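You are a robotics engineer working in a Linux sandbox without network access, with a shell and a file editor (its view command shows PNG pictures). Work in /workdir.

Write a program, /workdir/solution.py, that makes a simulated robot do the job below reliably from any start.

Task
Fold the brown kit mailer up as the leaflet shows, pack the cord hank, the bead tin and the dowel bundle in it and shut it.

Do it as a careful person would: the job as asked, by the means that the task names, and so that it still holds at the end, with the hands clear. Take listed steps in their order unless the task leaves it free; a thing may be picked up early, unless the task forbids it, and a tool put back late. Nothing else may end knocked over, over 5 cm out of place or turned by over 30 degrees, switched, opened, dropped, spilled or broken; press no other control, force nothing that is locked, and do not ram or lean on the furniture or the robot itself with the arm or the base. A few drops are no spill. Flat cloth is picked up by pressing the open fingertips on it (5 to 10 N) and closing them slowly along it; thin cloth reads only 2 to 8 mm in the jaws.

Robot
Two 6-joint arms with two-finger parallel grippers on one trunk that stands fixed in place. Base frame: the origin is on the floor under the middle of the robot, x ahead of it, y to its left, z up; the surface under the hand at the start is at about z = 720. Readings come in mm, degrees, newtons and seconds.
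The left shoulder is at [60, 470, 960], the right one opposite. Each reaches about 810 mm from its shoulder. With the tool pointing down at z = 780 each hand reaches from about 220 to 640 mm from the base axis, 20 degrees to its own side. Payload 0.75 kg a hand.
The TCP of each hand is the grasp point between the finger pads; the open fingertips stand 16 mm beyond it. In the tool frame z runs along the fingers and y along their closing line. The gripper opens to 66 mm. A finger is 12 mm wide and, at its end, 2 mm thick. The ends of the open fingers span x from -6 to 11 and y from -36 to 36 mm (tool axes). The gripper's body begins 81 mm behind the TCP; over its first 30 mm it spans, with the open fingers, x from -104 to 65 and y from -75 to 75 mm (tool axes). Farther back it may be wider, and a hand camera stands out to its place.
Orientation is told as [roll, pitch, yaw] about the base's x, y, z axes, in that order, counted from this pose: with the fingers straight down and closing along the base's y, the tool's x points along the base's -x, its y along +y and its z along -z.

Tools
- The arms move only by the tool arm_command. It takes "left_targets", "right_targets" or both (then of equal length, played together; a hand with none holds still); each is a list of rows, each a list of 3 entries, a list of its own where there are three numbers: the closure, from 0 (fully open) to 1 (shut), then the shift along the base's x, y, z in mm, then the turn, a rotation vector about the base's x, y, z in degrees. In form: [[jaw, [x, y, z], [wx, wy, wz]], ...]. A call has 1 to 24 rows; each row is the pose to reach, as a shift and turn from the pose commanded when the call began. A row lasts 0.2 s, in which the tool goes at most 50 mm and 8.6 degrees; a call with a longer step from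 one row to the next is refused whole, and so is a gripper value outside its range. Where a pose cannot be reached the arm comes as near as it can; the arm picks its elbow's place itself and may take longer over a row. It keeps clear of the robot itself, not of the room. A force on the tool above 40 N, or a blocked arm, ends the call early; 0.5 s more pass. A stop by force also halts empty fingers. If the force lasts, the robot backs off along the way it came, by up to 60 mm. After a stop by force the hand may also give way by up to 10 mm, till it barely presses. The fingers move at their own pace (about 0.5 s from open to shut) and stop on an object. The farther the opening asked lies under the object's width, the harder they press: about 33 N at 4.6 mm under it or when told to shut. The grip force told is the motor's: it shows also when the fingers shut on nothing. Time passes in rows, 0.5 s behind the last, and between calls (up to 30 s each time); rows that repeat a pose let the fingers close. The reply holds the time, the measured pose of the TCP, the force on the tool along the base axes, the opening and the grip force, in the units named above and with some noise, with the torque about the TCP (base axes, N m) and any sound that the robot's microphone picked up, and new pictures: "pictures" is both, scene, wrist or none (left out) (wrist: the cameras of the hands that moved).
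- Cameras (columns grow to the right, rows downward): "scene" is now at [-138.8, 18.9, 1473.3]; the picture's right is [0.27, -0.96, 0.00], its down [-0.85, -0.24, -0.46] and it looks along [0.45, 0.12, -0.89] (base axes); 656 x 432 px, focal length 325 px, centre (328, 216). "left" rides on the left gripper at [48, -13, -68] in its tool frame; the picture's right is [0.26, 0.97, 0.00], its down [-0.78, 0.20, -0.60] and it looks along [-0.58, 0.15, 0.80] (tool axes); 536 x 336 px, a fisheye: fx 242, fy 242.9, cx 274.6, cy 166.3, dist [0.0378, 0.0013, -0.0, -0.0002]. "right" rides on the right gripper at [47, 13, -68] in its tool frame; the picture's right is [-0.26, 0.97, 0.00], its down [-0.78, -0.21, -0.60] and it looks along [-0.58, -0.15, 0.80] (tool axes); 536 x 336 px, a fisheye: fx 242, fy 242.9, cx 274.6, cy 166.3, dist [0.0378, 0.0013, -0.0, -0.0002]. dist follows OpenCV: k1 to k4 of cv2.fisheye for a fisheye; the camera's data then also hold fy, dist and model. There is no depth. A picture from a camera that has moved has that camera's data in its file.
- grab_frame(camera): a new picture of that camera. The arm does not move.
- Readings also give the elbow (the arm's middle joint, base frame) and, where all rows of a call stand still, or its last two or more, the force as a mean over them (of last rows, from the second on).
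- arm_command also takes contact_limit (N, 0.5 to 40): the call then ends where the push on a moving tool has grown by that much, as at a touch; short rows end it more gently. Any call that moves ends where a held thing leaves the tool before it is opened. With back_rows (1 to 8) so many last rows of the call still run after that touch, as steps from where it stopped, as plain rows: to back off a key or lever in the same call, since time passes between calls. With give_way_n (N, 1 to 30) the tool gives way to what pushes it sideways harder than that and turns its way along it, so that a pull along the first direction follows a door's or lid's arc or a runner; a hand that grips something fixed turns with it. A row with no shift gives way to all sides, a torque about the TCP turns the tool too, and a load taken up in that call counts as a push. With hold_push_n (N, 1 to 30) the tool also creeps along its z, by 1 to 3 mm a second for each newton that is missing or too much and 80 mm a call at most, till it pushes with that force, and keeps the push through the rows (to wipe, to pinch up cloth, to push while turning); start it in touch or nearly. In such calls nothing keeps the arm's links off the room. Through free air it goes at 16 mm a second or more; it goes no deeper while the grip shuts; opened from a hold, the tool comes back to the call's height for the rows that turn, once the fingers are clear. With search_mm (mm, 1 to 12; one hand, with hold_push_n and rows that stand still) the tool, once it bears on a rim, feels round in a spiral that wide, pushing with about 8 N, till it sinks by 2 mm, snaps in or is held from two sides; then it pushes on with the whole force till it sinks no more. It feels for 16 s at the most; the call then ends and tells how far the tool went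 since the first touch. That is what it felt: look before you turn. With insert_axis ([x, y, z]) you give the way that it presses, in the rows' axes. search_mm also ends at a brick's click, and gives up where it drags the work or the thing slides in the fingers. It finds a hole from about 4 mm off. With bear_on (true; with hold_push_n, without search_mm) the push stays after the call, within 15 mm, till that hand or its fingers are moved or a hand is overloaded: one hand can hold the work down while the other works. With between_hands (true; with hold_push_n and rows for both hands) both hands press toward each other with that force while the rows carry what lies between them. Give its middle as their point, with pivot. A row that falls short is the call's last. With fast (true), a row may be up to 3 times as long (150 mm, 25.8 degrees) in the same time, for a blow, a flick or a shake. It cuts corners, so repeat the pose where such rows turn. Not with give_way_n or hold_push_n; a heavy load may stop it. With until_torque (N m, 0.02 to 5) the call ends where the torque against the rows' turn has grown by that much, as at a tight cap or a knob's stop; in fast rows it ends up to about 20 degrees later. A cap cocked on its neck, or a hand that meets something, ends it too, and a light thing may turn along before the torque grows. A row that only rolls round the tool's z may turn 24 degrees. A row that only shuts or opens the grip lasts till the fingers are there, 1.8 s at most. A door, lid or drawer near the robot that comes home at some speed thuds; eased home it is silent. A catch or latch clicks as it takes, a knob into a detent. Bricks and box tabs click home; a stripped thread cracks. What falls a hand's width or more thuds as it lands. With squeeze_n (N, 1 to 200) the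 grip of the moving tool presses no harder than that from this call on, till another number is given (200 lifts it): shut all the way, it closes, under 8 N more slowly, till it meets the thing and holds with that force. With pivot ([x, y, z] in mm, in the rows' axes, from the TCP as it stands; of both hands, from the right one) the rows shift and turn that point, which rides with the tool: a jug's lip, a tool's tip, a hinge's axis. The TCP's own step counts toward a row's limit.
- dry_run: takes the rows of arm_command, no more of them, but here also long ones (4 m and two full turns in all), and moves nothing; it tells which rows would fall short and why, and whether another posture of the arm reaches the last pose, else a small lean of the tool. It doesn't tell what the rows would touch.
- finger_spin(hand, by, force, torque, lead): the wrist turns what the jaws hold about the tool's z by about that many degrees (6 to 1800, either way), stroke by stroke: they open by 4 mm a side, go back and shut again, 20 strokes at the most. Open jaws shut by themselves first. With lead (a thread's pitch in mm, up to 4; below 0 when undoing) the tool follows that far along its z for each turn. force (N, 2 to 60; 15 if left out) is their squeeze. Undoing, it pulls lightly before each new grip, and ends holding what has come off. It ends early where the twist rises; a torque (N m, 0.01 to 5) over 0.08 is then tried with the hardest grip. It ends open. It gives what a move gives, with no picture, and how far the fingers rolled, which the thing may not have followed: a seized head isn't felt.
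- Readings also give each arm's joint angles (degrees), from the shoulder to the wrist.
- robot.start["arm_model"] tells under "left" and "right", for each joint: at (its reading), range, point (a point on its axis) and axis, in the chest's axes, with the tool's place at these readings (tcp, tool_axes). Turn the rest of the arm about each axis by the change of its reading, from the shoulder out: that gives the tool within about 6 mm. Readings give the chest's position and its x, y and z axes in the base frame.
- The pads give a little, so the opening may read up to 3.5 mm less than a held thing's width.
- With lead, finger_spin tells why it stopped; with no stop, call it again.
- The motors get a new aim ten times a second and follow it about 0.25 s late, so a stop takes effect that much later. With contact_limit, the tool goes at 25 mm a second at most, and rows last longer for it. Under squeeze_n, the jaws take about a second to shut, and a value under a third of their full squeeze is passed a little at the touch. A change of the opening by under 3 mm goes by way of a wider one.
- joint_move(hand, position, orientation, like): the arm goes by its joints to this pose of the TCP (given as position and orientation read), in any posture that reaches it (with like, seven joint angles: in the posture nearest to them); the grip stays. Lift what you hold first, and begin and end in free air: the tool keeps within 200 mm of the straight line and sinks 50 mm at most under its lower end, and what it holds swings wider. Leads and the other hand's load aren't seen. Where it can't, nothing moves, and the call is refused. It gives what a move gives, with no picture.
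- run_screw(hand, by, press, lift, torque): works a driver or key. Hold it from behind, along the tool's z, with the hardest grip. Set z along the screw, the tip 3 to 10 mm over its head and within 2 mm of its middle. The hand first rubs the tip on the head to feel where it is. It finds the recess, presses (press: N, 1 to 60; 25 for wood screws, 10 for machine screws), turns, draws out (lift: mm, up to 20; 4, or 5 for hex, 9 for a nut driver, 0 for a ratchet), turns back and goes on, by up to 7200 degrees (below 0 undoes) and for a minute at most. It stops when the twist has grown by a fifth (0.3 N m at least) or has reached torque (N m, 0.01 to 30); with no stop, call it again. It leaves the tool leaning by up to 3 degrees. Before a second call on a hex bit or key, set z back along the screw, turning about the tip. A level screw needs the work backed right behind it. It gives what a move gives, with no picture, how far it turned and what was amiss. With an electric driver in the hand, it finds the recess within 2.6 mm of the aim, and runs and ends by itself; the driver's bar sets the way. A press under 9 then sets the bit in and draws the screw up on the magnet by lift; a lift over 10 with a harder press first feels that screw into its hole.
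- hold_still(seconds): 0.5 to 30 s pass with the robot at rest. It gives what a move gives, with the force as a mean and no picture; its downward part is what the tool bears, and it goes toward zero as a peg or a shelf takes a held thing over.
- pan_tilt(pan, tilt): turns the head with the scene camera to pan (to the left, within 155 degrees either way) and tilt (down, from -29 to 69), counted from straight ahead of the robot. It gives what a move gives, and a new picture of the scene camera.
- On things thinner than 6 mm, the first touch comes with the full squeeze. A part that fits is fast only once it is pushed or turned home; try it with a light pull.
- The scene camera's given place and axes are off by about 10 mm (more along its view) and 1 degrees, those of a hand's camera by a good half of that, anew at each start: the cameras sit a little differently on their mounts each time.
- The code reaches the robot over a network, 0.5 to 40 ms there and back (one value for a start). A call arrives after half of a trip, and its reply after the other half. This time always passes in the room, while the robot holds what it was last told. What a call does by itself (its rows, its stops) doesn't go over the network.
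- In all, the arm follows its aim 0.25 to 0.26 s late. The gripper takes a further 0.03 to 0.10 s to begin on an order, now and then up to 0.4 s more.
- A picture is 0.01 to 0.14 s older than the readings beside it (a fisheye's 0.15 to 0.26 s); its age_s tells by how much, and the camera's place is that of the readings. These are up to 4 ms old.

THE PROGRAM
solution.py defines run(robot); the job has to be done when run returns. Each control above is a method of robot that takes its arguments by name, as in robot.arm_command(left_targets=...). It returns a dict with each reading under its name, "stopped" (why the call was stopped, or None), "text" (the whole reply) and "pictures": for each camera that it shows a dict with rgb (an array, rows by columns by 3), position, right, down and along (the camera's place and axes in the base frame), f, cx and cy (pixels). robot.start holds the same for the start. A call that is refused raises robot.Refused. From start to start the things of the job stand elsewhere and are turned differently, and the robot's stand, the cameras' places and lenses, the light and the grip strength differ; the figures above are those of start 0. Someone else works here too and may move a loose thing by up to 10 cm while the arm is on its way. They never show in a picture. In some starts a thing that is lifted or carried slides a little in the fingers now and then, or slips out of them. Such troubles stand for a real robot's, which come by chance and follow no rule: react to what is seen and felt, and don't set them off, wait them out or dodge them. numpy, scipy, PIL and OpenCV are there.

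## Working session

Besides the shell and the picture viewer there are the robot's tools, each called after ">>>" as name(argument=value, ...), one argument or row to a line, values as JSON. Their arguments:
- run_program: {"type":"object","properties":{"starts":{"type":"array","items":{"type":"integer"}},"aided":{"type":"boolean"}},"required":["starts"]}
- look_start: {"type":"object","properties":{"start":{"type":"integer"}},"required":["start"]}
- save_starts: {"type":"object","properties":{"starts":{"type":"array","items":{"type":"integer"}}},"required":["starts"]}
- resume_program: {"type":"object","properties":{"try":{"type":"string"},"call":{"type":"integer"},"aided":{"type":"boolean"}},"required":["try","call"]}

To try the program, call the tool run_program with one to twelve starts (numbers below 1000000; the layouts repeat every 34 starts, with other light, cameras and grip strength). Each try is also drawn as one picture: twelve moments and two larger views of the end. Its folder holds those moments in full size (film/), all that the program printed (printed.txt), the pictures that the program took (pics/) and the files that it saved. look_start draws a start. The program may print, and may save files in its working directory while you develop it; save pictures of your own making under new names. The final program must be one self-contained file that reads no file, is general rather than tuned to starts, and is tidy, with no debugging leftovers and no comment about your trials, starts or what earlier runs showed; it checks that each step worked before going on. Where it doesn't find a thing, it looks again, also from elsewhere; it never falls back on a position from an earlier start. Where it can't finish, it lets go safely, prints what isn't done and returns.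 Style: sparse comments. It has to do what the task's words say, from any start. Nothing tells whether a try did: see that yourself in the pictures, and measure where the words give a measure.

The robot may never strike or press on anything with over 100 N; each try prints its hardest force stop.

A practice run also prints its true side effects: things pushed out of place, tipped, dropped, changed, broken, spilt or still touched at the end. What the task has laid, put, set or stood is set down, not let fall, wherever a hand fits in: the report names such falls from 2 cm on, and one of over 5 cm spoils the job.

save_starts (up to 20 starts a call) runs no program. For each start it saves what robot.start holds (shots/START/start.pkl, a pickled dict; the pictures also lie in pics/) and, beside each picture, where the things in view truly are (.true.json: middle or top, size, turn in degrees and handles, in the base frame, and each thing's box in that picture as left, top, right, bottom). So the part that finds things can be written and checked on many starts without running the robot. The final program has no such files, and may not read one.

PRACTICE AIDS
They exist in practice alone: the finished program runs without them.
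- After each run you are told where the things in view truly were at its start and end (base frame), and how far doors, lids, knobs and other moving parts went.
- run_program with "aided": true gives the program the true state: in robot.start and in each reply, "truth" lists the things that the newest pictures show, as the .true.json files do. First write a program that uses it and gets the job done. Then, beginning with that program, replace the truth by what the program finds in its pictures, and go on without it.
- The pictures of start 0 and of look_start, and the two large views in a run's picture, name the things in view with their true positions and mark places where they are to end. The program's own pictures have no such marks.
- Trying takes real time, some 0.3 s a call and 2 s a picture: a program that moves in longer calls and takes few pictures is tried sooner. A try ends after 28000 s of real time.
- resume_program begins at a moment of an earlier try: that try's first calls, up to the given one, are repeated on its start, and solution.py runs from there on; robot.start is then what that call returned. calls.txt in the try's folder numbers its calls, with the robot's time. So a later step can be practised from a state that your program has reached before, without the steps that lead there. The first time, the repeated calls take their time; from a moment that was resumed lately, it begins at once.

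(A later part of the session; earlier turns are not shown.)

```bash
cd /workdir && cat src/c_see.py
```

```text
# ---------------------------------------------------------------- the mailer in pictures

NAMES = list(PANELS)


def panel_edges(length=17.):
    """Short pieces of all outlines (panel, middle, half length, outward direction), and the outlines as half planes."""
    pieces, bounds = [], np.zeros((len(NAMES), 10, 3), np.float32)
    for k, name in enumerate(NAMES):
        corners = PANELS[name][3]
        for i, (a, b) in enumerate(zip(corners, np.roll(corners, -1, 0))):
            out = unit(np.cross(b - a, UP))
            out *= np.sign(out @ (a - corners.mean(0)))
            bounds[k, i] = *out[:2], -out @ a
            n = int(round(np.linalg.norm(b - a) / length))
            pieces += [(k, a + (b - a) * (j + .5) / n, (b - a) / n / 2, out) for j in range(n)]
    return [np.array(column) for column in zip(*pieces)], bounds


(EDGE_PANEL, EDGE_AT, EDGE_HALF, EDGE_OUT), BOUNDS = panel_edges()
Edges = namedtuple('Edges', 'index face px along normal alone weight scale')


class Shape:
    """The mailer at a place and with its panels at given angles."""

    def __init__(self, box, angles):
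        self.box, self.angles = box, angles
        p, R = map(np.array, zip(*folded(angles).values()))
        self.p, self.R = box(p), box.R @ R

    def turned(self, vectors, index=slice(None)):
        return np.einsum('nij,nj->ni', self.R[EDGE_PANEL[index]], vectors)

    def points(self, index=slice(None), face=0.):
        return self.p[EDGE_PANEL[index]] + self.turned(EDGE_AT[index] + np.outer(face, UP), index)

    def hits(self, eye, points):
        """For each panel and point, how far behind the point the line of sight meets the panel."""
        start = np.float32(np.einsum('kji,kj->ki', self.R, eye - self.p))[:, :, None]
        rays = np.float32(self.R.transpose(0, 2, 1)) @ np.float32(points - eye).T
        share = (CARD / 2 - start[:, 2]) / (rays[:, 2] + 1e-9)
        flat = start + share[:, None] * rays
        flat[:, 2] = 1
        return np.where(((BOUNDS @ flat).max(1) <= 0) & (share > 0), (share - 1) * np.linalg.norm(points - eye, axis=1), np.inf)

    def edges(self, view):
        """The pieces of outline that should show in a view. alone: no card lies behind them."""
        at, half, normal = self.points(), self.turned(EDGE_HALF), self.R[EDGE_PANEL, :, 2]
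        aside = unit(np.cross(at - view.p, half))
        aside *= np.where((aside * self.turned(EDGE_OUT)).sum(1) < 0, -1, 1)[:, None]
        face = CARD / 2 * np.clip(4 * (aside * normal).sum(1), -1, 1)
        at = at + face[:, None] * normal
        px, along, across = view.project(np.array([at, at + half, at + aside]))
        along, across = along - px, across - px
        n = unit(along[:, ::-1] * (1, -1) + 1e-9)
        scale, rows = (across * n).sum(1), np.arange(len(at))
        before, beside = np.split(self.hits(view.p, np.vstack([at, at + 3.5 * aside])), 2, 1)
        before[EDGE_PANEL, rows] = np.inf
        next_to = beside.argmin(0)
        gap = beside[next_to, rows]
        flush = (np.abs(gap) < 9) & (np.abs((self.R[next_to, :, 2] * normal).sum(1)) > .94)
        size = np.hypot(*along.T)
        ok = (before.min(0) > -2.5) & ~flush & (gap > -12) & (size > 1) & view.open(px)
        return Edges(rows[ok], face[ok], px[ok], along[ok], (n * np.sign(scale)[:, None])[ok], np.isinf(gap)[ok],
                     np.sqrt(np.minimum(size, 12) / 10)[ok], np.abs(scale)[ok])


def evidence(view, edges, slack):
    """How well each edge shows within about slack mm of its place, and how many pixels off."""
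    width = np.maximum(slack * edges.scale, 1.)[:, None]
    stride = max(1., np.median(width) / 2) if len(width) else 1.
    s = np.arange(-7, 8) * stride
    px = edges.px[:, None, None] + s[:, None, None] * edges.normal[:, None, None] + vec(-.7, 0, .7)[:, None] * edges.along[:, None, None]
    line = sample(view.tones, px.reshape(len(px), -1, 2)).reshape(len(px), len(s), 3, 2).mean(2)
    fall = line[:, :-2] - line[:, 2:]
    strength = np.where(edges.alone[:, None], fall[..., 0] / .09, np.abs(fall[..., 1]) / .16)
    near = np.exp(-.5 * (s[1:-1] / width) ** 2)
    k, i = np.clip((np.tanh(strength) * near).argmax(1), 1, len(s) - 4), np.arange(len(px))
    k = np.clip(k + np.array([strength[i, k - 1], strength[i, k], strength[i, k + 1]]).argmax(0) - 1, 1, len(s) - 4)
    a, b, c = strength[i, k - 1], strength[i, k], strength[i, k + 1]
    off = s[k + 1] + stride * np.clip(.5 * (a - c) / np.minimum(a - 2 * b + c, -1e-6), -1, 1)
    return (np.tanh(strength) * near).max(1), off


def agreement(views, shape, slack):
    total = 0.
    for view in views:
        edges = shape.edges(view)
        if len(edges.px):
            total += (edges.weight * (evidence(view, edges, slack)[0] - .4) * np.where(edges.alone, 1, .8)).sum()
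    return total


def outline_share(views, shape):
    found = []
    for view in views:
        edges = shape.edges(view)
        found += list(evidence(view, edges, 2.5)[0][edges.alone] > .5) if len(edges.px) else []
    return np.sum(found) / max(len(found), 30)


def slide_shape(views, shape, reach, twist, pace):
    """The place near by where the outline lies best along the border of what looks like card."""
    shifts, yaws = np.arange(-reach, reach + 1, pace), np.arange(-twist, twist + .1, pace / 2.5)
    grid = np.array([(x, y, 0) for x in shifts for y in shifts])
    score = np.zeros((len(yaws), len(grid)))
    for view in views:
        edges = shape.edges(view)
        edges = Edges(*(column[edges.alone] for column in edges))
        if len(edges.px):
            local, inward = shape.box.local(shape.points(edges.index)), (pace * edges.scale + 1)[:, None] * edges.normal
            warmth = cv2.GaussianBlur(view.tones[..., 0], (0, 0), pace * np.median(edges.scale) / 2)
            for i, yaw in enumerate(yaws):
                px = view.project(Frame(*shape.box.values() + (0, 0, yaw))(local) + grid[:, None])
                fall = np.tanh((sample(warmth, px - inward) - sample(warmth, px + inward)) / .14)
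                score[i] += np.where(view.open(px), fall, .3) @ edges.weight
    i, j = np.unravel_index(score.argmax(), score.shape)
    return Shape(Frame(*shape.box.values() + (*grid[j, :2], yaws[i])), shape.angles)


def refine_shape(views, shape, spread, slacks):
    """Fits place and angles to the edges; each camera may give a little."""
    start = np.r_[shape.box.values(), [shape.angles[n] for n in NAMES], np.zeros(6 * len(views))]
    spread = np.r_[100, 100, 50, [spread[n] for n in NAMES], np.tile([.25, .25, .25, .8, .8, .8], len(views))]
    cut, poses = 3 + len(NAMES), [v.true_pose for v in views]
    x = np.r_[start[:cut], np.concatenate([v.give for v in views])]

    def parts(x):
        return Shape(Frame(*x[:3]), dict(zip(NAMES, x[3:cut]))), [(p + g[3:], turn(g[:3]) @ R) for (p, R), g in zip(poses, x[cut:].reshape(-1, 6))]

    for slack in slacks:
        found = []
        for view in views:
            edges = shape.edges(view)
            worth, off = evidence(view, edges, slack) if len(edges.px) else (np.zeros(0),) * 2
            weight = edges.weight * np.clip(2 * worth - .5, 0, 1) * np.where(edges.alone, 1, .5)
            found.append((edges, edges.px + off[:, None] * edges.normal, weight, np.maximum(slack * edges.scale / 2.2, .5)))

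        def misses(x):
            shape, cameras = parts(x)
            return np.concatenate([((view.project(shape.points(e.index, e.face), pose) - px) * e.normal).sum(1) / width
                                   for view, pose, (e, px, _, width) in zip(views, cameras, found)])

        miss, weight = misses(x), np.concatenate([f[2] for f in found])
        slope = np.array([misses(x + step) - miss for step in np.eye(len(x)) * .02]).T / .02
        step = np.zeros(len(x))
        for _ in range(5):
            trust = .5 * weight / (1 + (miss + slope @ step) ** 2)
            step = -np.linalg.solve(slope.T * trust @ slope + np.diag(spread ** -2.), slope.T @ (trust * miss) + (x - start) / spread ** 2)
        x = x + step
        shape, cameras = parts(x)
        for view, pose, give in zip(views, cameras, x[cut:].reshape(-1, 6)):
            (view.p, view.R), view.give = pose, give
    return shape


def bends(name, angles):
    """The angles that a panel may have, with those of the panels that fold with it."""
    hand, _, part = name.partition(' ')
    if part == 'outer':
        return [{name: a, hand + ' top': min(.7 * b, b / 2 + 16, 90), hand + ' inner': b - min(.7 * b, b / 2 + 16, 90)}
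                for a in (0, 8, *range(20, 91, 7)) for b in (range(0, 50, 5) if a < 15 else range(10, 181, 10))]
    if name == 'lid' and angles['tuck'] > 50:
        return [{name: a, 'tuck': t} for a in range(-14, 93, 2) for t in {62, angles['tuck'] if a < 40 else min(110, 177 - a)}]
    low, high, pace = {'front': (0, 92, 4), 'back': (0, 92, 2), 'lid': (-14, 92, 2), 'tuck': (-4, 112, 4)}.get(name, (-20, 112, 4))
    return [{name: a} for a in range(low, high + 1, pace)]


def surprise(angles, expected):
    return sum(min(1., abs(a - expected[name]) / 25) for name, a in angles.items())


def bend_shape(views, shape, names, expected, reluctance):
    """Tries each of the named panels at all its angles."""
    for name in [n for n in NAMES if n in names and n.split()[-1] not in ('base', 'top', 'inner')]:
        def worth(change):
            return agreement(views, Shape(shape.box, dict(shape.angles, **change)), 3.5) - reluctance * surprise(change, expected)
        options = bends(name, shape.angles)
        shape = Shape(shape.box, dict(shape.angles, **max([{n: shape.angles[n] for n in options[0]}] + options, key=worth)))
    return shape


def fit_shape(views, shape, names, expected, reluctance):
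    """From a guess to the nearest shape that fits: (its worth, the shape)."""
    for view in views:
        (view.p, view.R), view.give = view.true_pose, np.zeros(6)
    shape = refine_shape(views, shape, dict.fromkeys(NAMES, 1.), (6, 4))
    spread = {name: 12. if name in names else 4. for name in NAMES}
    for slacks in ((5, 3.5), (3.5, 2.5, 2.5)):
        shape = refine_shape(views, bend_shape(views, shape, names, expected, reluctance), spread, slacks)
    shape.share = outline_share(views, shape)
    return agreement(views, shape, 2.5) - surprise(shape.angles, expected), shape


def find_shape(views, box, guesses, changed):
    """guesses: sets of angles, the likeliest first. Looks farther afield while the outline fits badly."""
    def best_of(shapes, names, reluctance):
        return max(fits + [fit_shape(views, shape, names, guesses[0], reluctance) for shape in shapes], key=lambda fit: fit[0])

    fits = []
    fits = [best_of([slide_shape(views, Shape(box, angles), 24, 6.4, 4) for angles in guesses], changed, 1.5)]
    if fits[0][1].share < .72:
        fits = [best_of([slide_shape(views, slide_shape(views, Shape(box, angles), 130, 32, 10), 12, 4.8, 4) for angles in guesses], changed, 1.5)]
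    if fits[0][1].share < .85:
        fits = [best_of([fits[0][1]], NAMES, 4)]
    return fits[0][1]
```

>>> run_program(
  starts=[34,38,41,43,45,49,57,64,66,35,47,48],
  aided=true,
)

```text
start 34: the program ran to its end; ended at 1129 s after 464 calls; force stops 1, the hardest at 40 N; side effects: none; picture: runs/084_start34/film.png
truly, at the start (base frame, mm): brown kit mailer middle [267.0, 48.0, 721.0], turned -91.0 degrees; cord hank middle [363.0, 245.0, 730.0], turned 143.0 degrees; brown kit mailer inside top [271.0, 48.0, 723.0], turned -91.0 degrees; bead tin middle [518.0, 270.0, 730.0], turned -143.0 degrees; dowel bundle middle [355.0, -247.0, 728.0], turned 6.0 degrees; green cord peg middle [492.0, 418.0, 730.0], turned -90.0 degrees; yellow cord peg middle [327.0, 367.0, 730.0], turned -90.0 degrees; green swag cord middle [422.0, 460.0, 725.0]; green cord peg middle [492.0, 502.0, 730.0], turned -90.0 degrees; yellow cord peg middle [327.0, 503.0, 730.0], turned -90.0 degrees; brown kit mailer left inner wall middle [271.0, 234.0, 721.0], turned to 0.0 degrees (shut 90.0, open 0.0); brown kit mailer left lid wing middle [435.0, 147.0, 721.0], turned to 0.0 degrees (shut 90.0, open 0.0); yellow swag cord middle [239.0, 435.0, 724.0]; brown kit mailer left back ear middle [352.0, 160.0, 721.0], turned to 0.0 degrees (shut 90.0, open 0.0); brown kit mailer right back ear middle [347.0, -68.0, 721.0], turned to 0.0 degrees (shut 90.0, open 0.0); brown kit mailer left wall top middle [271.0, 203.0, 721.0], turned to 0.0 degrees (shut 90.0, open 0.0)
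truly, at the end (base frame, mm): brown kit mailer left wall top middle [392.0, 106.0, 780.0], turned to 88.9 degrees (shut 90.0, open 0.0); brown kit mailer right wall top middle [399.0, -74.0, 780.0], turned to 90.2 degrees (shut 90.0, open 0.0); brown kit mailer left front ear middle [359.0, 105.0, 751.0], turned to 89.4 degrees (shut 90.0, open 0.0); brown kit mailer right front ear middle [365.0, -75.0, 751.0], turned to 89.4 degrees (shut 90.0, open 0.0); brown kit mailer left outer wall middle [392.0, 109.0, 751.0], turned to 89.5 degrees (shut 90.0, open 0.0); brown kit mailer left lid wing middle [393.0, 97.0, 756.0], turned to 92.9 degrees (shut 90.0, open 0.0); brown kit mailer right outer wall middle [399.0, -78.0, 751.0], turned to 89.5 degrees (shut 90.0, open 0.0); brown kit mailer left inner wall middle [393.0, 102.0, 751.0], turned to 90.4 degrees (shut 90.0, open 0.0); brown kit mailer right lid wing middle [399.0, -64.0, 756.0], turned to 95.1 degrees (shut 90.0, open 0.0); brown kit mailer right inner wall middle [399.0, -70.0, 751.0], turned to 89.1 degrees (shut 90.0, open 0.0); brown kit mailer lid middle [396.0, 16.0, 777.0], turned to 91.2 degrees (shut 90.0, open 0.0); brown kit mailer front wall middle [339.0, 14.0, 750.0], turned to 84.0 degrees (shut 90.0, open 0.0); brown kit mailer tuck flap middle [344.0, 14.0, 749.0], turned to 88.2 degrees (shut 90.0, open 0.0); brown kit mailer back wall middle [449.0, 18.0, 751.0], turned to 91.3 degrees (shut 90.0, open 0.0); yellow cord peg middle [327.0, 367.0, 730.0], turned -90.0 degrees; yellow swag cord middle [239.0, 435.0, 724.0]
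truly, parts that move: brown kit mailer left inner wall turns from 90 (shut) to 0 (open) degrees: 0 at the start, 0 to 109.2 on the way, 90.4 at the end; brown kit mailer left lid wing turns from 90 (shut) to 0 (open) degrees: 0 at the start, 0 to 156.9 on the way, 92.9 at the end; brown kit mailer left back ear turns from 90 (shut) to 0 (open) degrees: 0 at the start, -19.6 to 144.9 on the way, 89.4 at the end; brown kit mailer right back ear turns from 90 (shut) to 0 (open) degrees: 0 at the start, -19.6 to 144.8 on the way, 89.5 at the end; brown kit mailer left wall top turns from 90 (shut) to 0 (open) degrees: 0 at the start, -0.9 to 98.4 on the way, 88.9 at the end; brown kit mailer left outer wall turns from 90 (shut) to 0 (open) degrees: -0 at the start, -0.3 to 90.6 on the way, 89.5 at the end; brown kit mailer right inner wall turns from 90 (shut) to 0 (open) degrees: 0 at the start, 0 to 108.7 on the way, 89.1 at the end; brown kit mailer right wall top turns from 90 (shut) to 0 (open) degrees: 0 at the start, -0.9 to 97.9 on the way, 90.2 at the end

start 38: the program ran to its end; ended at 1254 s after 517 calls; force stops 0; side effects: none; picture: runs/084_start38/film.png
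truly, at the start (base frame, mm): brown kit mailer middle [348.0, -2.0, 721.0], turned -82.0 degrees; cord hank middle [635.0, 168.0, 730.0], turned 73.0 degrees; brown kit mailer inside top [352.0, -1.0, 723.0], turned -82.0 degrees; bead tin middle [604.0, 278.0, 730.0], turned 96.0 degrees; dowel bundle middle [568.0, -299.0, 728.0], turned 166.0 degrees; brown kit mailer left inner wall middle [320.0, 183.0, 721.0], turned to 0.0 degrees (shut 90.0, open 0.0); brown kit mailer left wall top middle [325.0, 152.0, 721.0], turned to 0.0 degrees (shut 90.0, open 0.0); brown kit mailer left back ear middle [412.0, 123.0, 721.0], turned to 0.0 degrees (shut 90.0, open 0.0); brown kit mailer left outer wall middle [330.0, 120.0, 721.0], turned to -0.0 degrees (shut 90.0, open 0.0); yellow cord peg middle [427.0, 317.0, 730.0], turned -90.0 degrees; brown kit mailer left lid wing middle [496.0, 125.0, 721.0], turned to 0.0 degrees (shut 90.0, open 0.0); brown kit mailer left front ear middle [250.0, 99.0, 721.0], turned to -0.0 degrees (shut 90.0, open 0.0); brown kit mailer back wall middle [430.0, 11.0, 721.0], turned to -0.0 degrees (shut 90.0, open 0.0); brown kit mailer lid middle [510.0, 23.0, 721.0], turned to -0.0 degrees (shut 90.0, open 0.0); yellow swag cord middle [339.0, 385.0, 724.0]; brown kit mailer right front ear middle [284.0, -126.0, 721.0], turned to -0.0 degrees (shut 90.0, open 0.0)
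truly, at the end (base frame, mm): brown kit mailer left wall top middle [395.0, 92.0, 779.0], turned to 93.2 degrees (shut 90.0, open 0.0); brown kit mailer right wall top middle [400.0, -88.0, 780.0], turned to 89.3 degrees (shut 90.0, open 0.0); brown kit mailer left front ear middle [362.0, 91.0, 751.0], turned to 89.4 degrees (shut 90.0, open 0.0); brown kit mailer left outer wall middle [395.0, 95.0, 751.0], turned to 89.5 degrees (shut 90.0, open 0.0); brown kit mailer left lid wing middle [396.0, 82.0, 756.0], turned to 95.6 degrees (shut 90.0, open 0.0); brown kit mailer right front ear middle [367.0, -89.0, 751.0], turned to 89.4 degrees (shut 90.0, open 0.0); brown kit mailer left inner wall middle [395.0, 88.0, 751.0], turned to 86.0 degrees (shut 90.0, open 0.0); brown kit mailer right outer wall middle [400.0, -92.0, 751.0], turned to 89.5 degrees (shut 90.0, open 0.0); brown kit mailer right lid wing middle [400.0, -78.0, 756.0], turned to 95.3 degrees (shut 90.0, open 0.0); brown kit mailer right inner wall middle [399.0, -84.0, 751.0], turned to 90.0 degrees (shut 90.0, open 0.0); brown kit mailer lid middle [398.0, 2.0, 777.0], turned to 91.2 degrees (shut 90.0, open 0.0); brown kit mailer front wall middle [341.0, 1.0, 750.0], turned to 84.7 degrees (shut 90.0, open 0.0); brown kit mailer tuck flap middle [346.0, 1.0, 749.0], turned to 88.2 degrees (shut 90.0, open 0.0); brown kit mailer back wall middle [451.0, 3.0, 751.0], turned to 91.3 degrees (shut 90.0, open 0.0); yellow cord peg middle [427.0, 317.0, 730.0], turned -90.0 degrees; yellow swag cord middle [339.0, 385.0, 724.0]
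truly, parts that move: brown kit mailer left inner wall turns from 90 (shut) to 0 (open) degrees: 0 at the start, 0 to 109.4 on the way, 86 at the end; brown kit mailer left wall top turns from 90 (shut) to 0 (open) degrees: 0 at the start, -0.9 to 96.8 on the way, 93.2 at the end; brown kit mailer left back ear turns from 90 (shut) to 0 (open) degrees: 0 at the start, -18.4 to 149.2 on the way, 89.4 at the end; brown kit mailer left outer wall turns from 90 (shut) to 0 (open) degrees: -0 at the start, -0.2 to 90.7 on the way, 89.5 at the end; brown kit mailer left lid wing turns from 90 (shut) to 0 (open) degrees: 0 at the start, 0 to 161.2 on the way, 95.6 at the end; brown kit mailer left front ear turns from 90 (shut) to 0 (open) degrees: -0 at the start, -23.1 to 153.5 on the way, 89.4 at the end; brown kit mailer back wall turns from 90 (shut) to 0 (open) degrees: -0 at the start, -0 to 94.9 on the way, 91.3 at the end; brown kit mailer lid turns from 90 (shut) to 0 (open) degrees: -0 at the start, -5.3 to 91.3 on the way, 91.2 at the end

start 41: the program ran to its end; ended at 1212 s after 488 calls; force stops 0; side effects: none; picture: runs/084_start41/film.png
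truly, at the start (base frame, mm): brown kit mailer middle [307.0, -37.0, 721.0], turned -80.0 degrees; cord hank middle [456.0, 221.0, 730.0], turned -76.0 degrees; brown kit mailer inside top [311.0, -36.0, 723.0], turned -80.0 degrees; bead tin middle [360.0, 311.0, 730.0], turned 70.0 degrees; dowel bundle middle [448.0, -257.0, 728.0], turned 89.0 degrees; brown kit mailer right back ear middle [407.0, -134.0, 721.0], turned to 0.0 degrees (shut 90.0, open 0.0); brown kit mailer right outer wall middle [328.0, -157.0, 721.0], turned to -0.0 degrees (shut 90.0, open 0.0); brown kit mailer right wall top middle [334.0, -189.0, 721.0], turned to 0.0 degrees (shut 90.0, open 0.0); brown kit mailer right inner wall middle [339.0, -220.0, 721.0], turned to 0.0 degrees (shut 90.0, open 0.0); brown kit mailer right lid wing middle [487.0, -109.0, 721.0], turned to 0.0 degrees (shut 90.0, open 0.0); brown kit mailer back wall middle [388.0, -22.0, 721.0], turned to -0.0 degrees (shut 90.0, open 0.0); brown kit mailer right front ear middle [246.0, -163.0, 721.0], turned to -0.0 degrees (shut 90.0, open 0.0); brown kit mailer lid middle [469.0, -8.0, 721.0], turned to -0.0 degrees (shut 90.0, open 0.0); brown kit mailer front wall middle [225.0, -51.0, 721.0], turned to 0.0 degrees (shut 90.0, open 0.0); yellow cord peg middle [327.0, 367.0, 730.0], turned -90.0 degrees; brown kit mailer tuck flap middle [545.0, 6.0, 721.0], turned to -0.0 degrees (shut 90.0, open 0.0)
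truly, at the end (base frame, mm): brown kit mailer left wall top middle [403.0, 58.0, 780.0], turned to 87.6 degrees (shut 90.0, open 0.0); brown kit mailer right wall top middle [402.0, -123.0, 780.0], turned to 88.3 degrees (shut 90.0, open 0.0); brown kit mailer left front ear middle [370.0, 58.0, 751.0], turned to 89.4 degrees (shut 90.0, open 0.0); brown kit mailer right front ear middle [370.0, -123.0, 751.0], turned to 89.6 degrees (shut 90.0, open 0.0); brown kit mailer left outer wall middle [403.0, 61.0, 751.0], turned to 89.5 degrees (shut 90.0, open 0.0); brown kit mailer left lid wing middle [403.0, 49.0, 756.0], turned to 91.3 degrees (shut 90.0, open 0.0); brown kit mailer left inner wall middle [403.0, 54.0, 751.0], turned to 91.7 degrees (shut 90.0, open 0.0); brown kit mailer right outer wall middle [402.0, -126.0, 751.0], turned to 89.5 degrees (shut 90.0, open 0.0); brown kit mailer right lid wing middle [403.0, -113.0, 756.0], turned to 94.7 degrees (shut 90.0, open 0.0); brown kit mailer right inner wall middle [402.0, -119.0, 751.0], turned to 90.9 degrees (shut 90.0, open 0.0); brown kit mailer lid middle [403.0, -33.0, 777.0], turned to 91.2 degrees (shut 90.0, open 0.0); brown kit mailer front wall middle [346.0, -32.0, 750.0], turned to 85.9 degrees (shut 90.0, open 0.0); brown kit mailer tuck flap middle [351.0, -32.0, 749.0], turned to 88.2 degrees (shut 90.0, open 0.0); brown kit mailer back wall middle [456.0, -33.0, 751.0], turned to 91.3 degrees (shut 90.0, open 0.0); yellow cord peg middle [327.0, 367.0, 730.0], turned -90.0 degrees; yellow swag cord middle [239.0, 435.0, 724.0]
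truly, parts that move: brown kit mailer right back ear turns from 90 (shut) to 0 (open) degrees: 0 at the start, -18.1 to 144.5 on the way, 89.5 at the end; brown kit mailer right outer wall turns from 90 (shut) to 0 (open) degrees: -0 at the start, -0.5 to 90.6 on the way, 89.5 at the end; brown kit mailer right wall top turns from 90 (shut) to 0 (open) degrees: 0 at the start, -0.8 to 98 on the way, 88.3 at the end; brown kit mailer right inner wall turns from 90 (shut) to 0 (open) degrees: 0 at the start, 0 to 109.3 on the way, 90.9 at the end; brown kit mailer right lid wing turns from 90 (shut) to 0 (open) degrees: 0 at the start, -19.5 to 159.6 on the way, 94.7 at the end; brown kit mailer back wall turns from 90 (shut) to 0 (open) degrees: -0 at the start, -0 to 95.9 on the way, 91.3 at the end; brown kit mailer right front ear turns from 90 (shut) to 0 (open) degrees: -0 at the start, -23.1 to 154.5 on the way, 89.6 at the end; brown kit mailer lid turns from 90 (shut) to 0 (open) degrees: -0 at the start, -2.6 to 91.2 on the way, 91.2 at the end

start 43: the program ran to its end; ended at 63 s after 26 calls; force stops 0; side effects: none; picture: runs/084_start43/film.png
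truly, at the start (base frame, mm): brown kit mailer middle [326.0, 46.0, 721.0], turned -85.0 degrees; cord hank middle [383.0, 362.0, 730.0], turned -64.0 degrees; brown kit mailer inside top [330.0, 47.0, 723.0], turned -85.0 degrees; bead tin middle [496.0, 369.0, 730.0], turned 176.0 degrees; dowel bundle middle [532.0, -147.0, 728.0], turned -83.0 degrees; brown kit mailer left inner wall middle [309.0, 232.0, 721.0], turned to 0.0 degrees (shut 90.0, open 0.0); yellow cord peg middle [377.0, 467.0, 730.0], turned -90.0 degrees; brown kit mailer left wall top middle [312.0, 201.0, 721.0], turned to 0.0 degrees (shut 90.0, open 0.0); brown kit mailer right outer wall middle [338.0, -76.0, 721.0], turned to -0.0 degrees (shut 90.0, open 0.0); brown kit mailer right wall top middle [341.0, -108.0, 721.0], turned to 0.0 degrees (shut 90.0, open 0.0); brown kit mailer right back ear middle [418.0, -59.0, 721.0], turned to 0.0 degrees (shut 90.0, open 0.0); brown kit mailer left back ear middle [397.0, 167.0, 721.0], turned to 0.0 degrees (shut 90.0, open 0.0); brown kit mailer left outer wall middle [315.0, 168.0, 721.0], turned to -0.0 degrees (shut 90.0, open 0.0); brown kit mailer right front ear middle [256.0, -74.0, 721.0], turned to -0.0 degrees (shut 90.0, open 0.0); brown kit mailer right inner wall middle [344.0, -139.0, 721.0], turned to 0.0 degrees (shut 90.0, open 0.0); brown kit mailer back wall middle [409.0, 54.0, 721.0], turned to -0.0 degrees (shut 90.0, open 0.0)
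truly, at the end (base frame, mm): brown kit mailer middle [326.0, 46.0, 722.0], turned -85.0 degrees; cord hank middle [383.0, 362.0, 730.0], turned -64.0 degrees; brown kit mailer inside top [330.0, 47.0, 723.0], turned -85.0 degrees; bead tin middle [496.0, 369.0, 730.0], turned 176.0 degrees; dowel bundle middle [532.0, -147.0, 728.0], turned -83.0 degrees; brown kit mailer left inner wall middle [309.0, 232.0, 722.0], turned to 0.4 degrees (shut 90.0, open 0.0); brown kit mailer left wall top middle [312.0, 201.0, 722.0], turned to -0.3 degrees (shut 90.0, open 0.0); brown kit mailer left outer wall middle [315.0, 168.0, 722.0], turned to 0.0 degrees (shut 90.0, open 0.0); brown kit mailer left back ear middle [397.0, 167.0, 722.0], turned to 0.0 degrees (shut 90.0, open 0.0); brown kit mailer right inner wall middle [344.0, -139.0, 722.0], turned to 0.3 degrees (shut 90.0, open 0.0); brown kit mailer left front ear middle [235.0, 152.0, 722.0], turned to 0.0 degrees (shut 90.0, open 0.0); brown kit mailer right wall top middle [341.0, -108.0, 722.0], turned to -0.3 degrees (shut 90.0, open 0.0); brown kit mailer left lid wing middle [481.0, 165.0, 722.0], turned to 0.0 degrees (shut 90.0, open 0.0); yellow cord peg middle [377.0, 467.0, 730.0], turned -90.0 degrees; brown kit mailer right outer wall middle [338.0, -76.0, 722.0], turned to 0.0 degrees (shut 90.0, open 0.0); brown kit mailer right front ear middle [256.0, -74.0, 722.0], turned to 0.0 degrees (shut 90.0, open 0.0)
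truly, parts that move: brown kit mailer left inner wall turns from 90 (shut) to 0 (open) degrees: 0 at the start, 0 to 0.4 on the way, 0.4 at the end; brown kit mailer left wall top turns from 90 (shut) to 0 (open) degrees: 0 at the start, -0.3 to 0 on the way, -0.3 at the end; brown kit mailer right outer wall turns from 90 (shut) to 0 (open) degrees: -0 at the start, -0 to -0 on the way, 0 at the end; brown kit mailer right wall top turns from 90 (shut) to 0 (open) degrees: 0 at the start, -0.3 to 0 on the way, -0.3 at the end; brown kit mailer right back ear turns from 90 (shut) to 0 (open) degrees: 0 at the start, 0 to 0 on the way, -0 at the end; brown kit mailer left back ear turns from 90 (shut) to 0 (open) degrees: 0 at the start, 0 to 0 on the way, 0 at the end; brown kit mailer left outer wall turns from 90 (shut) to 0 (open) degrees: -0 at the start, -0 to -0 on the way, 0 at the end; brown kit mailer right front ear turns from 90 (shut) to 0 (open) degrees: -0 at the start, -0 to -0 on the way, 0 at the end

start 45: the program ran to its end; ended at 1276 s after 546 calls; force stops 1, the hardest at 40 N; side effects: none; picture: runs/084_start45/film.png
truly, at the start (base frame, mm): brown kit mailer middle [282.0, 123.0, 721.0], turned -98.0 degrees; cord hank middle [538.0, 281.0, 730.0], turned -85.0 degrees; brown kit mailer inside top [286.0, 123.0, 723.0], turned -98.0 degrees; bead tin middle [443.0, 304.0, 730.0], turned -135.0 degrees; dowel bundle middle [408.0, -199.0, 728.0], turned 103.0 degrees; yellow cord peg middle [327.0, 417.0, 730.0], turned -90.0 degrees; brown kit mailer left inner wall middle [306.0, 308.0, 721.0], turned to 0.0 degrees (shut 90.0, open 0.0); brown kit mailer left wall top middle [302.0, 277.0, 721.0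], turned to 0.0 degrees (shut 90.0, open 0.0); brown kit mailer left back ear middle [378.0, 225.0, 721.0], turned to 0.0 degrees (shut 90.0, open 0.0); green cord peg middle [492.0, 468.0, 730.0], turned -90.0 degrees; brown kit mailer left outer wall middle [298.0, 245.0, 721.0], turned to -0.0 degrees (shut 90.0, open 0.0); green swag cord middle [422.0, 510.0, 725.0]; yellow swag cord middle [239.0, 485.0, 724.0]; brown kit mailer left lid wing middle [459.0, 204.0, 721.0], turned to 0.0 degrees (shut 90.0, open 0.0); yellow cord peg middle [327.0, 553.0, 730.0], turned -90.0 degrees; brown kit mailer right wall top middle [262.0, -30.0, 721.0], turned to 0.0 degrees (shut 90.0, open 0.0)
truly, at the end (base frame, mm): brown kit mailer left wall top middle [404.0, 103.0, 780.0], turned to 90.0 degrees (shut 90.0, open 0.0); brown kit mailer right wall top middle [406.0, -77.0, 780.0], turned to 88.6 degrees (shut 90.0, open 0.0); brown kit mailer left front ear middle [372.0, 103.0, 751.0], turned to 89.4 degrees (shut 90.0, open 0.0); brown kit mailer right front ear middle [373.0, -77.0, 751.0], turned to 89.4 degrees (shut 90.0, open 0.0); brown kit mailer left outer wall middle [404.0, 107.0, 751.0], turned to 89.5 degrees (shut 90.0, open 0.0); brown kit mailer left lid wing middle [405.0, 94.0, 756.0], turned to 93.6 degrees (shut 90.0, open 0.0); brown kit mailer right outer wall middle [406.0, -80.0, 751.0], turned to 89.5 degrees (shut 90.0, open 0.0); brown kit mailer right lid wing middle [407.0, -66.0, 756.0], turned to 97.2 degrees (shut 90.0, open 0.0); brown kit mailer left inner wall middle [404.0, 99.0, 751.0], turned to 89.3 degrees (shut 90.0, open 0.0); brown kit mailer right inner wall middle [406.0, -73.0, 751.0], turned to 90.7 degrees (shut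 90.0, open 0.0); brown kit mailer lid middle [405.0, 13.0, 777.0], turned to 91.2 degrees (shut 90.0, open 0.0); brown kit mailer front wall middle [349.0, 13.0, 750.0], turned to 85.3 degrees (shut 90.0, open 0.0); brown kit mailer tuck flap middle [354.0, 13.0, 749.0], turned to 88.2 degrees (shut 90.0, open 0.0); brown kit mailer back wall middle [458.0, 14.0, 751.0], turned to 91.3 degrees (shut 90.0, open 0.0); yellow cord peg middle [327.0, 417.0, 730.0], turned -90.0 degrees; yellow swag cord middle [239.0, 485.0, 724.0]
truly, parts that move: brown kit mailer left inner wall turns from 90 (shut) to 0 (open) degrees: 0 at the start, 0 to 112.1 on the way, 89.3 at the end; brown kit mailer left wall top turns from 90 (shut) to 0 (open) degrees: 0 at the start, -1 to 94 on the way, 90 at the end; brown kit mailer left back ear turns from 90 (shut) to 0 (open) degrees: 0 at the start, -18.4 to 145.7 on the way, 89.4 at the end; brown kit mailer left outer wall turns from 90 (shut) to 0 (open) degrees: -0 at the start, -0.3 to 91.3 on the way, 89.5 at the end; brown kit mailer left lid wing turns from 90 (shut) to 0 (open) degrees: 0 at the start, 0 to 157.7 on the way, 93.6 at the end; brown kit mailer right wall top turns from 90 (shut) to 0 (open) degrees: 0 at the start, -0.8 to 98.9 on the way, 88.6 at the end; brown kit mailer left front ear turns from 90 (shut) to 0 (open) degrees: -0 at the start, -20.5 to 153.4 on the way, 89.4 at the end; brown kit mailer right outer wall turns from 90 (shut) to 0 (open) degrees: -0 at the start, -0.3 to 90.5 on the way, 89.5 at the end

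start 49: the program ran to its end; ended at 1170 s after 469 calls; force stops 1, the hardest at 40 N; side effects: none; picture: runs/084_start49/film.png
truly, at the start (base frame, mm): brown kit mailer middle [263.0, -130.0, 721.0], turned -108.0 degrees; cord hank middle [404.0, 172.0, 730.0], turned -134.0 degrees; brown kit mailer inside top [267.0, -131.0, 723.0], turned -108.0 degrees; bead tin middle [480.0, 22.0, 730.0], turned 38.0 degrees; dowel bundle middle [415.0, -389.0, 728.0], turned 65.0 degrees; brown kit mailer left inner wall middle [320.0, 48.0, 721.0], turned to 0.0 degrees (shut 90.0, open 0.0); brown kit mailer left wall top middle [310.0, 18.0, 721.0], turned to 0.0 degrees (shut 90.0, open 0.0); brown kit mailer left outer wall middle [300.0, -13.0, 721.0], turned to -0.0 degrees (shut 90.0, open 0.0); brown kit mailer left back ear middle [375.0, -46.0, 721.0], turned to 0.0 degrees (shut 90.0, open 0.0); brown kit mailer left front ear middle [220.0, 3.0, 721.0], turned to -0.0 degrees (shut 90.0, open 0.0); brown kit mailer left lid wing middle [452.0, -81.0, 721.0], turned to 0.0 degrees (shut 90.0, open 0.0); yellow cord peg middle [327.0, 267.0, 730.0], turned -90.0 degrees; brown kit mailer right back ear middle [307.0, -263.0, 721.0], turned to 0.0 degrees (shut 90.0, open 0.0); brown kit mailer right lid wing middle [390.0, -278.0, 721.0], turned to 0.0 degrees (shut 90.0, open 0.0); brown kit mailer back wall middle [343.0, -155.0, 721.0], turned to -0.0 degrees (shut 90.0, open 0.0); brown kit mailer right wall top middle [217.0, -278.0, 721.0], turned to 0.0 degrees (shut 90.0, open 0.0)
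truly, at the end (base frame, mm): brown kit mailer left wall top middle [401.0, 74.0, 780.0], turned to 88.4 degrees (shut 90.0, open 0.0); brown kit mailer right wall top middle [408.0, -106.0, 780.0], turned to 88.6 degrees (shut 90.0, open 0.0); brown kit mailer left front ear middle [368.0, 73.0, 752.0], turned to 89.4 degrees (shut 90.0, open 0.0); brown kit mailer right front ear middle [375.0, -107.0, 752.0], turned to 89.4 degrees (shut 90.0, open 0.0); brown kit mailer left outer wall middle [401.0, 77.0, 751.0], turned to 89.5 degrees (shut 90.0, open 0.0); brown kit mailer left lid wing middle [402.0, 64.0, 756.0], turned to 95.3 degrees (shut 90.0, open 0.0); brown kit mailer right outer wall middle [408.0, -110.0, 751.0], turned to 89.5 degrees (shut 90.0, open 0.0); brown kit mailer left inner wall middle [402.0, 70.0, 751.0], turned to 90.9 degrees (shut 90.0, open 0.0); brown kit mailer right lid wing middle [408.0, -96.0, 756.0], turned to 95.3 degrees (shut 90.0, open 0.0); brown kit mailer right inner wall middle [408.0, -102.0, 751.0], turned to 90.7 degrees (shut 90.0, open 0.0); brown kit mailer lid middle [405.0, -16.0, 777.0], turned to 91.2 degrees (shut 90.0, open 0.0); brown kit mailer front wall middle [348.0, -18.0, 750.0], turned to 83.8 degrees (shut 90.0, open 0.0); yellow cord peg middle [327.0, 267.0, 730.0], turned -90.0 degrees; brown kit mailer tuck flap middle [353.0, -18.0, 749.0], turned to 88.2 degrees (shut 90.0, open 0.0); brown kit mailer back wall middle [458.0, -14.0, 751.0], turned to 91.3 degrees (shut 90.0, open 0.0); yellow swag cord middle [239.0, 335.0, 724.0]
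truly, parts that move: brown kit mailer left inner wall turns from 90 (shut) to 0 (open) degrees: 0 at the start, 0 to 109.1 on the way, 90.9 at the end; brown kit mailer left wall top turns from 90 (shut) to 0 (open) degrees: 0 at the start, -0.7 to 93.1 on the way, 88.4 at the end; brown kit mailer left outer wall turns from 90 (shut) to 0 (open) degrees: -0 at the start, -0.6 to 90.7 on the way, 89.5 at the end; brown kit mailer left back ear turns from 90 (shut) to 0 (open) degrees: 0 at the start, -19.2 to 146.8 on the way, 89.4 at the end; brown kit mailer left front ear turns from 90 (shut) to 0 (open) degrees: -0 at the start, -7.7 to 150.2 on the way, 89.4 at the end; brown kit mailer left lid wing turns from 90 (shut) to 0 (open) degrees: 0 at the start, 0 to 160.6 on the way, 95.3 at the end; brown kit mailer right back ear turns from 90 (shut) to 0 (open) degrees: 0 at the start, -19.2 to 143.7 on the way, 89.5 at the end; brown kit mailer right lid wing turns from 90 (shut) to 0 (open) degrees: 0 at the start, -12.7 to 160.5 on the way, 95.3 at the end

start 57: the program ran to its end; ended at 1122 s after 467 calls; force stops 0; side effects: none; picture: runs/084_start57/film.png
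truly, at the start (base frame, mm): brown kit mailer middle [282.0, 138.0, 721.0], turned -102.0 degrees; cord hank middle [528.0, 389.0, 730.0], turned 69.0 degrees; brown kit mailer inside top [286.0, 138.0, 723.0], turned -102.0 degrees; bead tin middle [433.0, 296.0, 730.0], turned -180.0 degrees; dowel bundle middle [438.0, -190.0, 728.0], turned 140.0 degrees; brown kit mailer right back ear middle [338.0, 11.0, 721.0], turned to 0.0 degrees (shut 90.0, open 0.0); brown kit mailer right lid wing middle [422.0, 4.0, 721.0], turned to 0.0 degrees (shut 90.0, open 0.0); brown kit mailer right outer wall middle [256.0, 19.0, 721.0], turned to -0.0 degrees (shut 90.0, open 0.0); brown kit mailer right wall top middle [250.0, -13.0, 721.0], turned to 0.0 degrees (shut 90.0, open 0.0); brown kit mailer back wall middle [363.0, 121.0, 721.0], turned to -0.0 degrees (shut 90.0, open 0.0); brown kit mailer right inner wall middle [243.0, -44.0, 721.0], turned to 0.0 degrees (shut 90.0, open 0.0); brown kit mailer lid middle [443.0, 105.0, 721.0], turned to -0.0 degrees (shut 90.0, open 0.0); brown kit mailer right front ear middle [178.0, 44.0, 721.0], turned to -0.0 degrees (shut 90.0, open 0.0); yellow cord peg middle [327.0, 467.0, 730.0], turned -90.0 degrees; brown kit mailer left inner wall middle [320.0, 321.0, 721.0], turned to 0.0 degrees (shut 90.0, open 0.0); brown kit mailer tuck flap middle [519.0, 89.0, 721.0], turned to -0.0 degrees (shut 90.0, open 0.0)
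truly, at the end (base frame, mm): brown kit mailer left wall top middle [399.0, 104.0, 780.0], turned to 88.4 degrees (shut 90.0, open 0.0); brown kit mailer right wall top middle [404.0, -76.0, 780.0], turned to 87.4 degrees (shut 90.0, open 0.0); brown kit mailer left front ear middle [365.0, 103.0, 752.0], turned to 89.4 degrees (shut 90.0, open 0.0); brown kit mailer right front ear middle [370.0, -77.0, 752.0], turned to 89.4 degrees (shut 90.0, open 0.0); brown kit mailer left outer wall middle [398.0, 108.0, 751.0], turned to 89.5 degrees (shut 90.0, open 0.0); brown kit mailer left inner wall middle [399.0, 101.0, 751.0], turned to 90.9 degrees (shut 90.0, open 0.0); brown kit mailer left lid wing middle [404.0, 94.0, 756.0], turned to 95.6 degrees (shut 90.0, open 0.0); brown kit mailer right outer wall middle [404.0, -79.0, 751.0], turned to 89.5 degrees (shut 90.0, open 0.0); brown kit mailer right inner wall middle [404.0, -72.0, 751.0], turned to 91.9 degrees (shut 90.0, open 0.0); brown kit mailer right lid wing middle [409.0, -67.0, 756.0], turned to 91.1 degrees (shut 90.0, open 0.0); brown kit mailer lid middle [406.0, 14.0, 777.0], turned to 95.9 degrees (shut 90.0, open 0.0); brown kit mailer front wall middle [344.0, 13.0, 750.0], turned to 83.8 degrees (shut 90.0, open 0.0); brown kit mailer tuck flap middle [352.0, 13.0, 749.0], turned to 82.9 degrees (shut 90.0, open 0.0); brown kit mailer back wall middle [457.0, 16.0, 751.0], turned to 86.6 degrees (shut 90.0, open 0.0); yellow cord peg middle [327.0, 467.0, 730.0], turned -90.0 degrees; mailer leaflet middle [709.0, 70.0, 838.0], turned -90.0 degrees
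truly, parts that move: brown kit mailer right back ear turns from 90 (shut) to 0 (open) degrees: 0 at the start, -18.6 to 139.2 on the way, 89.4 at the end; brown kit mailer right lid wing turns from 90 (shut) to 0 (open) degrees: 0 at the start, -14.2 to 153.7 on the way, 91.1 at the end; brown kit mailer right outer wall turns from 90 (shut) to 0 (open) degrees: -0 at the start, -1.2 to 91.1 on the way, 89.5 at the end; brown kit mailer right wall top turns from 90 (shut) to 0 (open) degrees: 0 at the start, -0.8 to 93 on the way, 87.4 at the end; brown kit mailer back wall turns from 90 (shut) to 0 (open) degrees: -0 at the start, -0 to 97.3 on the way, 86.6 at the end; brown kit mailer right inner wall turns from 90 (shut) to 0 (open) degrees: 0 at the start, 0 to 109.4 on the way, 91.9 at the end; brown kit mailer lid turns from 90 (shut) to 0 (open) degrees: -0 at the start, -6.3 to 95.9 on the way, 95.9 at the end; brown kit mailer right front ear turns from 90 (shut) to 0 (open) degrees: -0 at the start, -13.1 to 150.5 on the way, 89.4 at the end

start 64: the program ran to its end; ended at 1155 s after 469 calls; force stops 0; side effects: none; picture: runs/084_start64/film.png
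truly, at the start (base frame, mm): brown kit mailer middle [300.0, 156.0, 721.0], turned -123.0 degrees; cord hank middle [501.0, 425.0, 730.0], turned 30.0 degrees; brown kit mailer inside top [303.0, 154.0, 723.0], turned -123.0 degrees; bead tin middle [509.0, 316.0, 730.0], turned -41.0 degrees; dowel bundle middle [479.0, -193.0, 728.0], turned 166.0 degrees; brown kit mailer right lid wing middle [382.0, -20.0, 721.0], turned to 0.0 degrees (shut 90.0, open 0.0); brown kit mailer right back ear middle [307.0, 17.0, 721.0], turned to 0.0 degrees (shut 90.0, open 0.0); brown kit mailer lid middle [438.0, 67.0, 721.0], turned to -0.0 degrees (shut 90.0, open 0.0); brown kit mailer back wall middle [370.0, 111.0, 721.0], turned to -0.0 degrees (shut 90.0, open 0.0); brown kit mailer right outer wall middle [233.0, 54.0, 721.0], turned to -0.0 degrees (shut 90.0, open 0.0); brown kit mailer right wall top middle [216.0, 27.0, 721.0], turned to 0.0 degrees (shut 90.0, open 0.0); brown kit mailer right inner wall middle [199.0, 0.0, 721.0], turned to 0.0 degrees (shut 90.0, open 0.0); brown kit mailer tuck flap middle [503.0, 25.0, 721.0], turned to -0.0 degrees (shut 90.0, open 0.0); brown kit mailer left front ear middle [294.0, 296.0, 721.0], turned to -0.0 degrees (shut 90.0, open 0.0); yellow cord peg middle [327.0, 467.0, 730.0], turned -90.0 degrees; brown kit mailer left wall top middle [384.0, 286.0, 721.0], turned to 0.0 degrees (shut 90.0, open 0.0)
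truly, at the end (base frame, mm): brown kit mailer right wall top middle [403.0, -88.0, 780.0], turned to 88.9 degrees (shut 90.0, open 0.0); brown kit mailer left wall top middle [411.0, 92.0, 779.0], turned to 90.8 degrees (shut 90.0, open 0.0); brown kit mailer right front ear middle [371.0, -87.0, 751.0], turned to 89.4 degrees (shut 90.0, open 0.0); brown kit mailer left front ear middle [378.0, 93.0, 751.0], turned to 89.4 degrees (shut 90.0, open 0.0); brown kit mailer right outer wall middle [403.0, -91.0, 751.0], turned to 89.5 degrees (shut 90.0, open 0.0); brown kit mailer right lid wing middle [404.0, -77.0, 756.0], turned to 96.9 degrees (shut 90.0, open 0.0); brown kit mailer right inner wall middle [404.0, -84.0, 751.0], turned to 90.4 degrees (shut 90.0, open 0.0); brown kit mailer left lid wing middle [411.0, 83.0, 756.0], turned to 93.8 degrees (shut 90.0, open 0.0); brown kit mailer left outer wall middle [411.0, 96.0, 751.0], turned to 89.5 degrees (shut 90.0, open 0.0); brown kit mailer left inner wall middle [411.0, 88.0, 751.0], turned to 88.5 degrees (shut 90.0, open 0.0); brown kit mailer lid middle [407.0, 2.0, 777.0], turned to 91.2 degrees (shut 90.0, open 0.0); brown kit mailer front wall middle [351.0, 4.0, 750.0], turned to 85.0 degrees (shut 90.0, open 0.0); brown kit mailer tuck flap middle [356.0, 4.0, 749.0], turned to 88.2 degrees (shut 90.0, open 0.0); brown kit mailer back wall middle [460.0, 0.0, 751.0], turned to 91.3 degrees (shut 90.0, open 0.0); yellow cord peg middle [327.0, 467.0, 730.0], turned -90.0 degrees; mailer leaflet middle [709.0, 70.0, 838.0], turned -90.0 degrees
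truly, parts that move: brown kit mailer right lid wing turns from 90 (shut) to 0 (open) degrees: 0 at the start, -20.8 to 165 on the way, 96.9 at the end; brown kit mailer right back ear turns from 90 (shut) to 0 (open) degrees: 0 at the start, -18 to 149.1 on the way, 89.5 at the end; brown kit mailer lid turns from 90 (shut) to 0 (open) degrees: -0 at the start, -5.5 to 91.2 on the way, 91.2 at the end; brown kit mailer back wall turns from 90 (shut) to 0 (open) degrees: -0 at the start, -0 to 94.5 on the way, 91.3 at the end; brown kit mailer right outer wall turns from 90 (shut) to 0 (open) degrees: -0 at the start, -1.1 to 90.6 on the way, 89.5 at the end; brown kit mailer right wall top turns from 90 (shut) to 0 (open) degrees: 0 at the start, -0.8 to 98.2 on the way, 88.9 at the end; brown kit mailer right inner wall turns from 90 (shut) to 0 (open) degrees: 0 at the start, 0 to 104.3 on the way, 90.4 at the end; brown kit mailer tuck flap turns from 90 (shut) to 0 (open) degrees: -0 at the start, -0.9 to 118.2 on the way, 88.2 at the end

start 66: the program ran to its end; ended at 1160 s after 495 calls; force stops 0; side effects: none; picture: runs/084_start66/film.png
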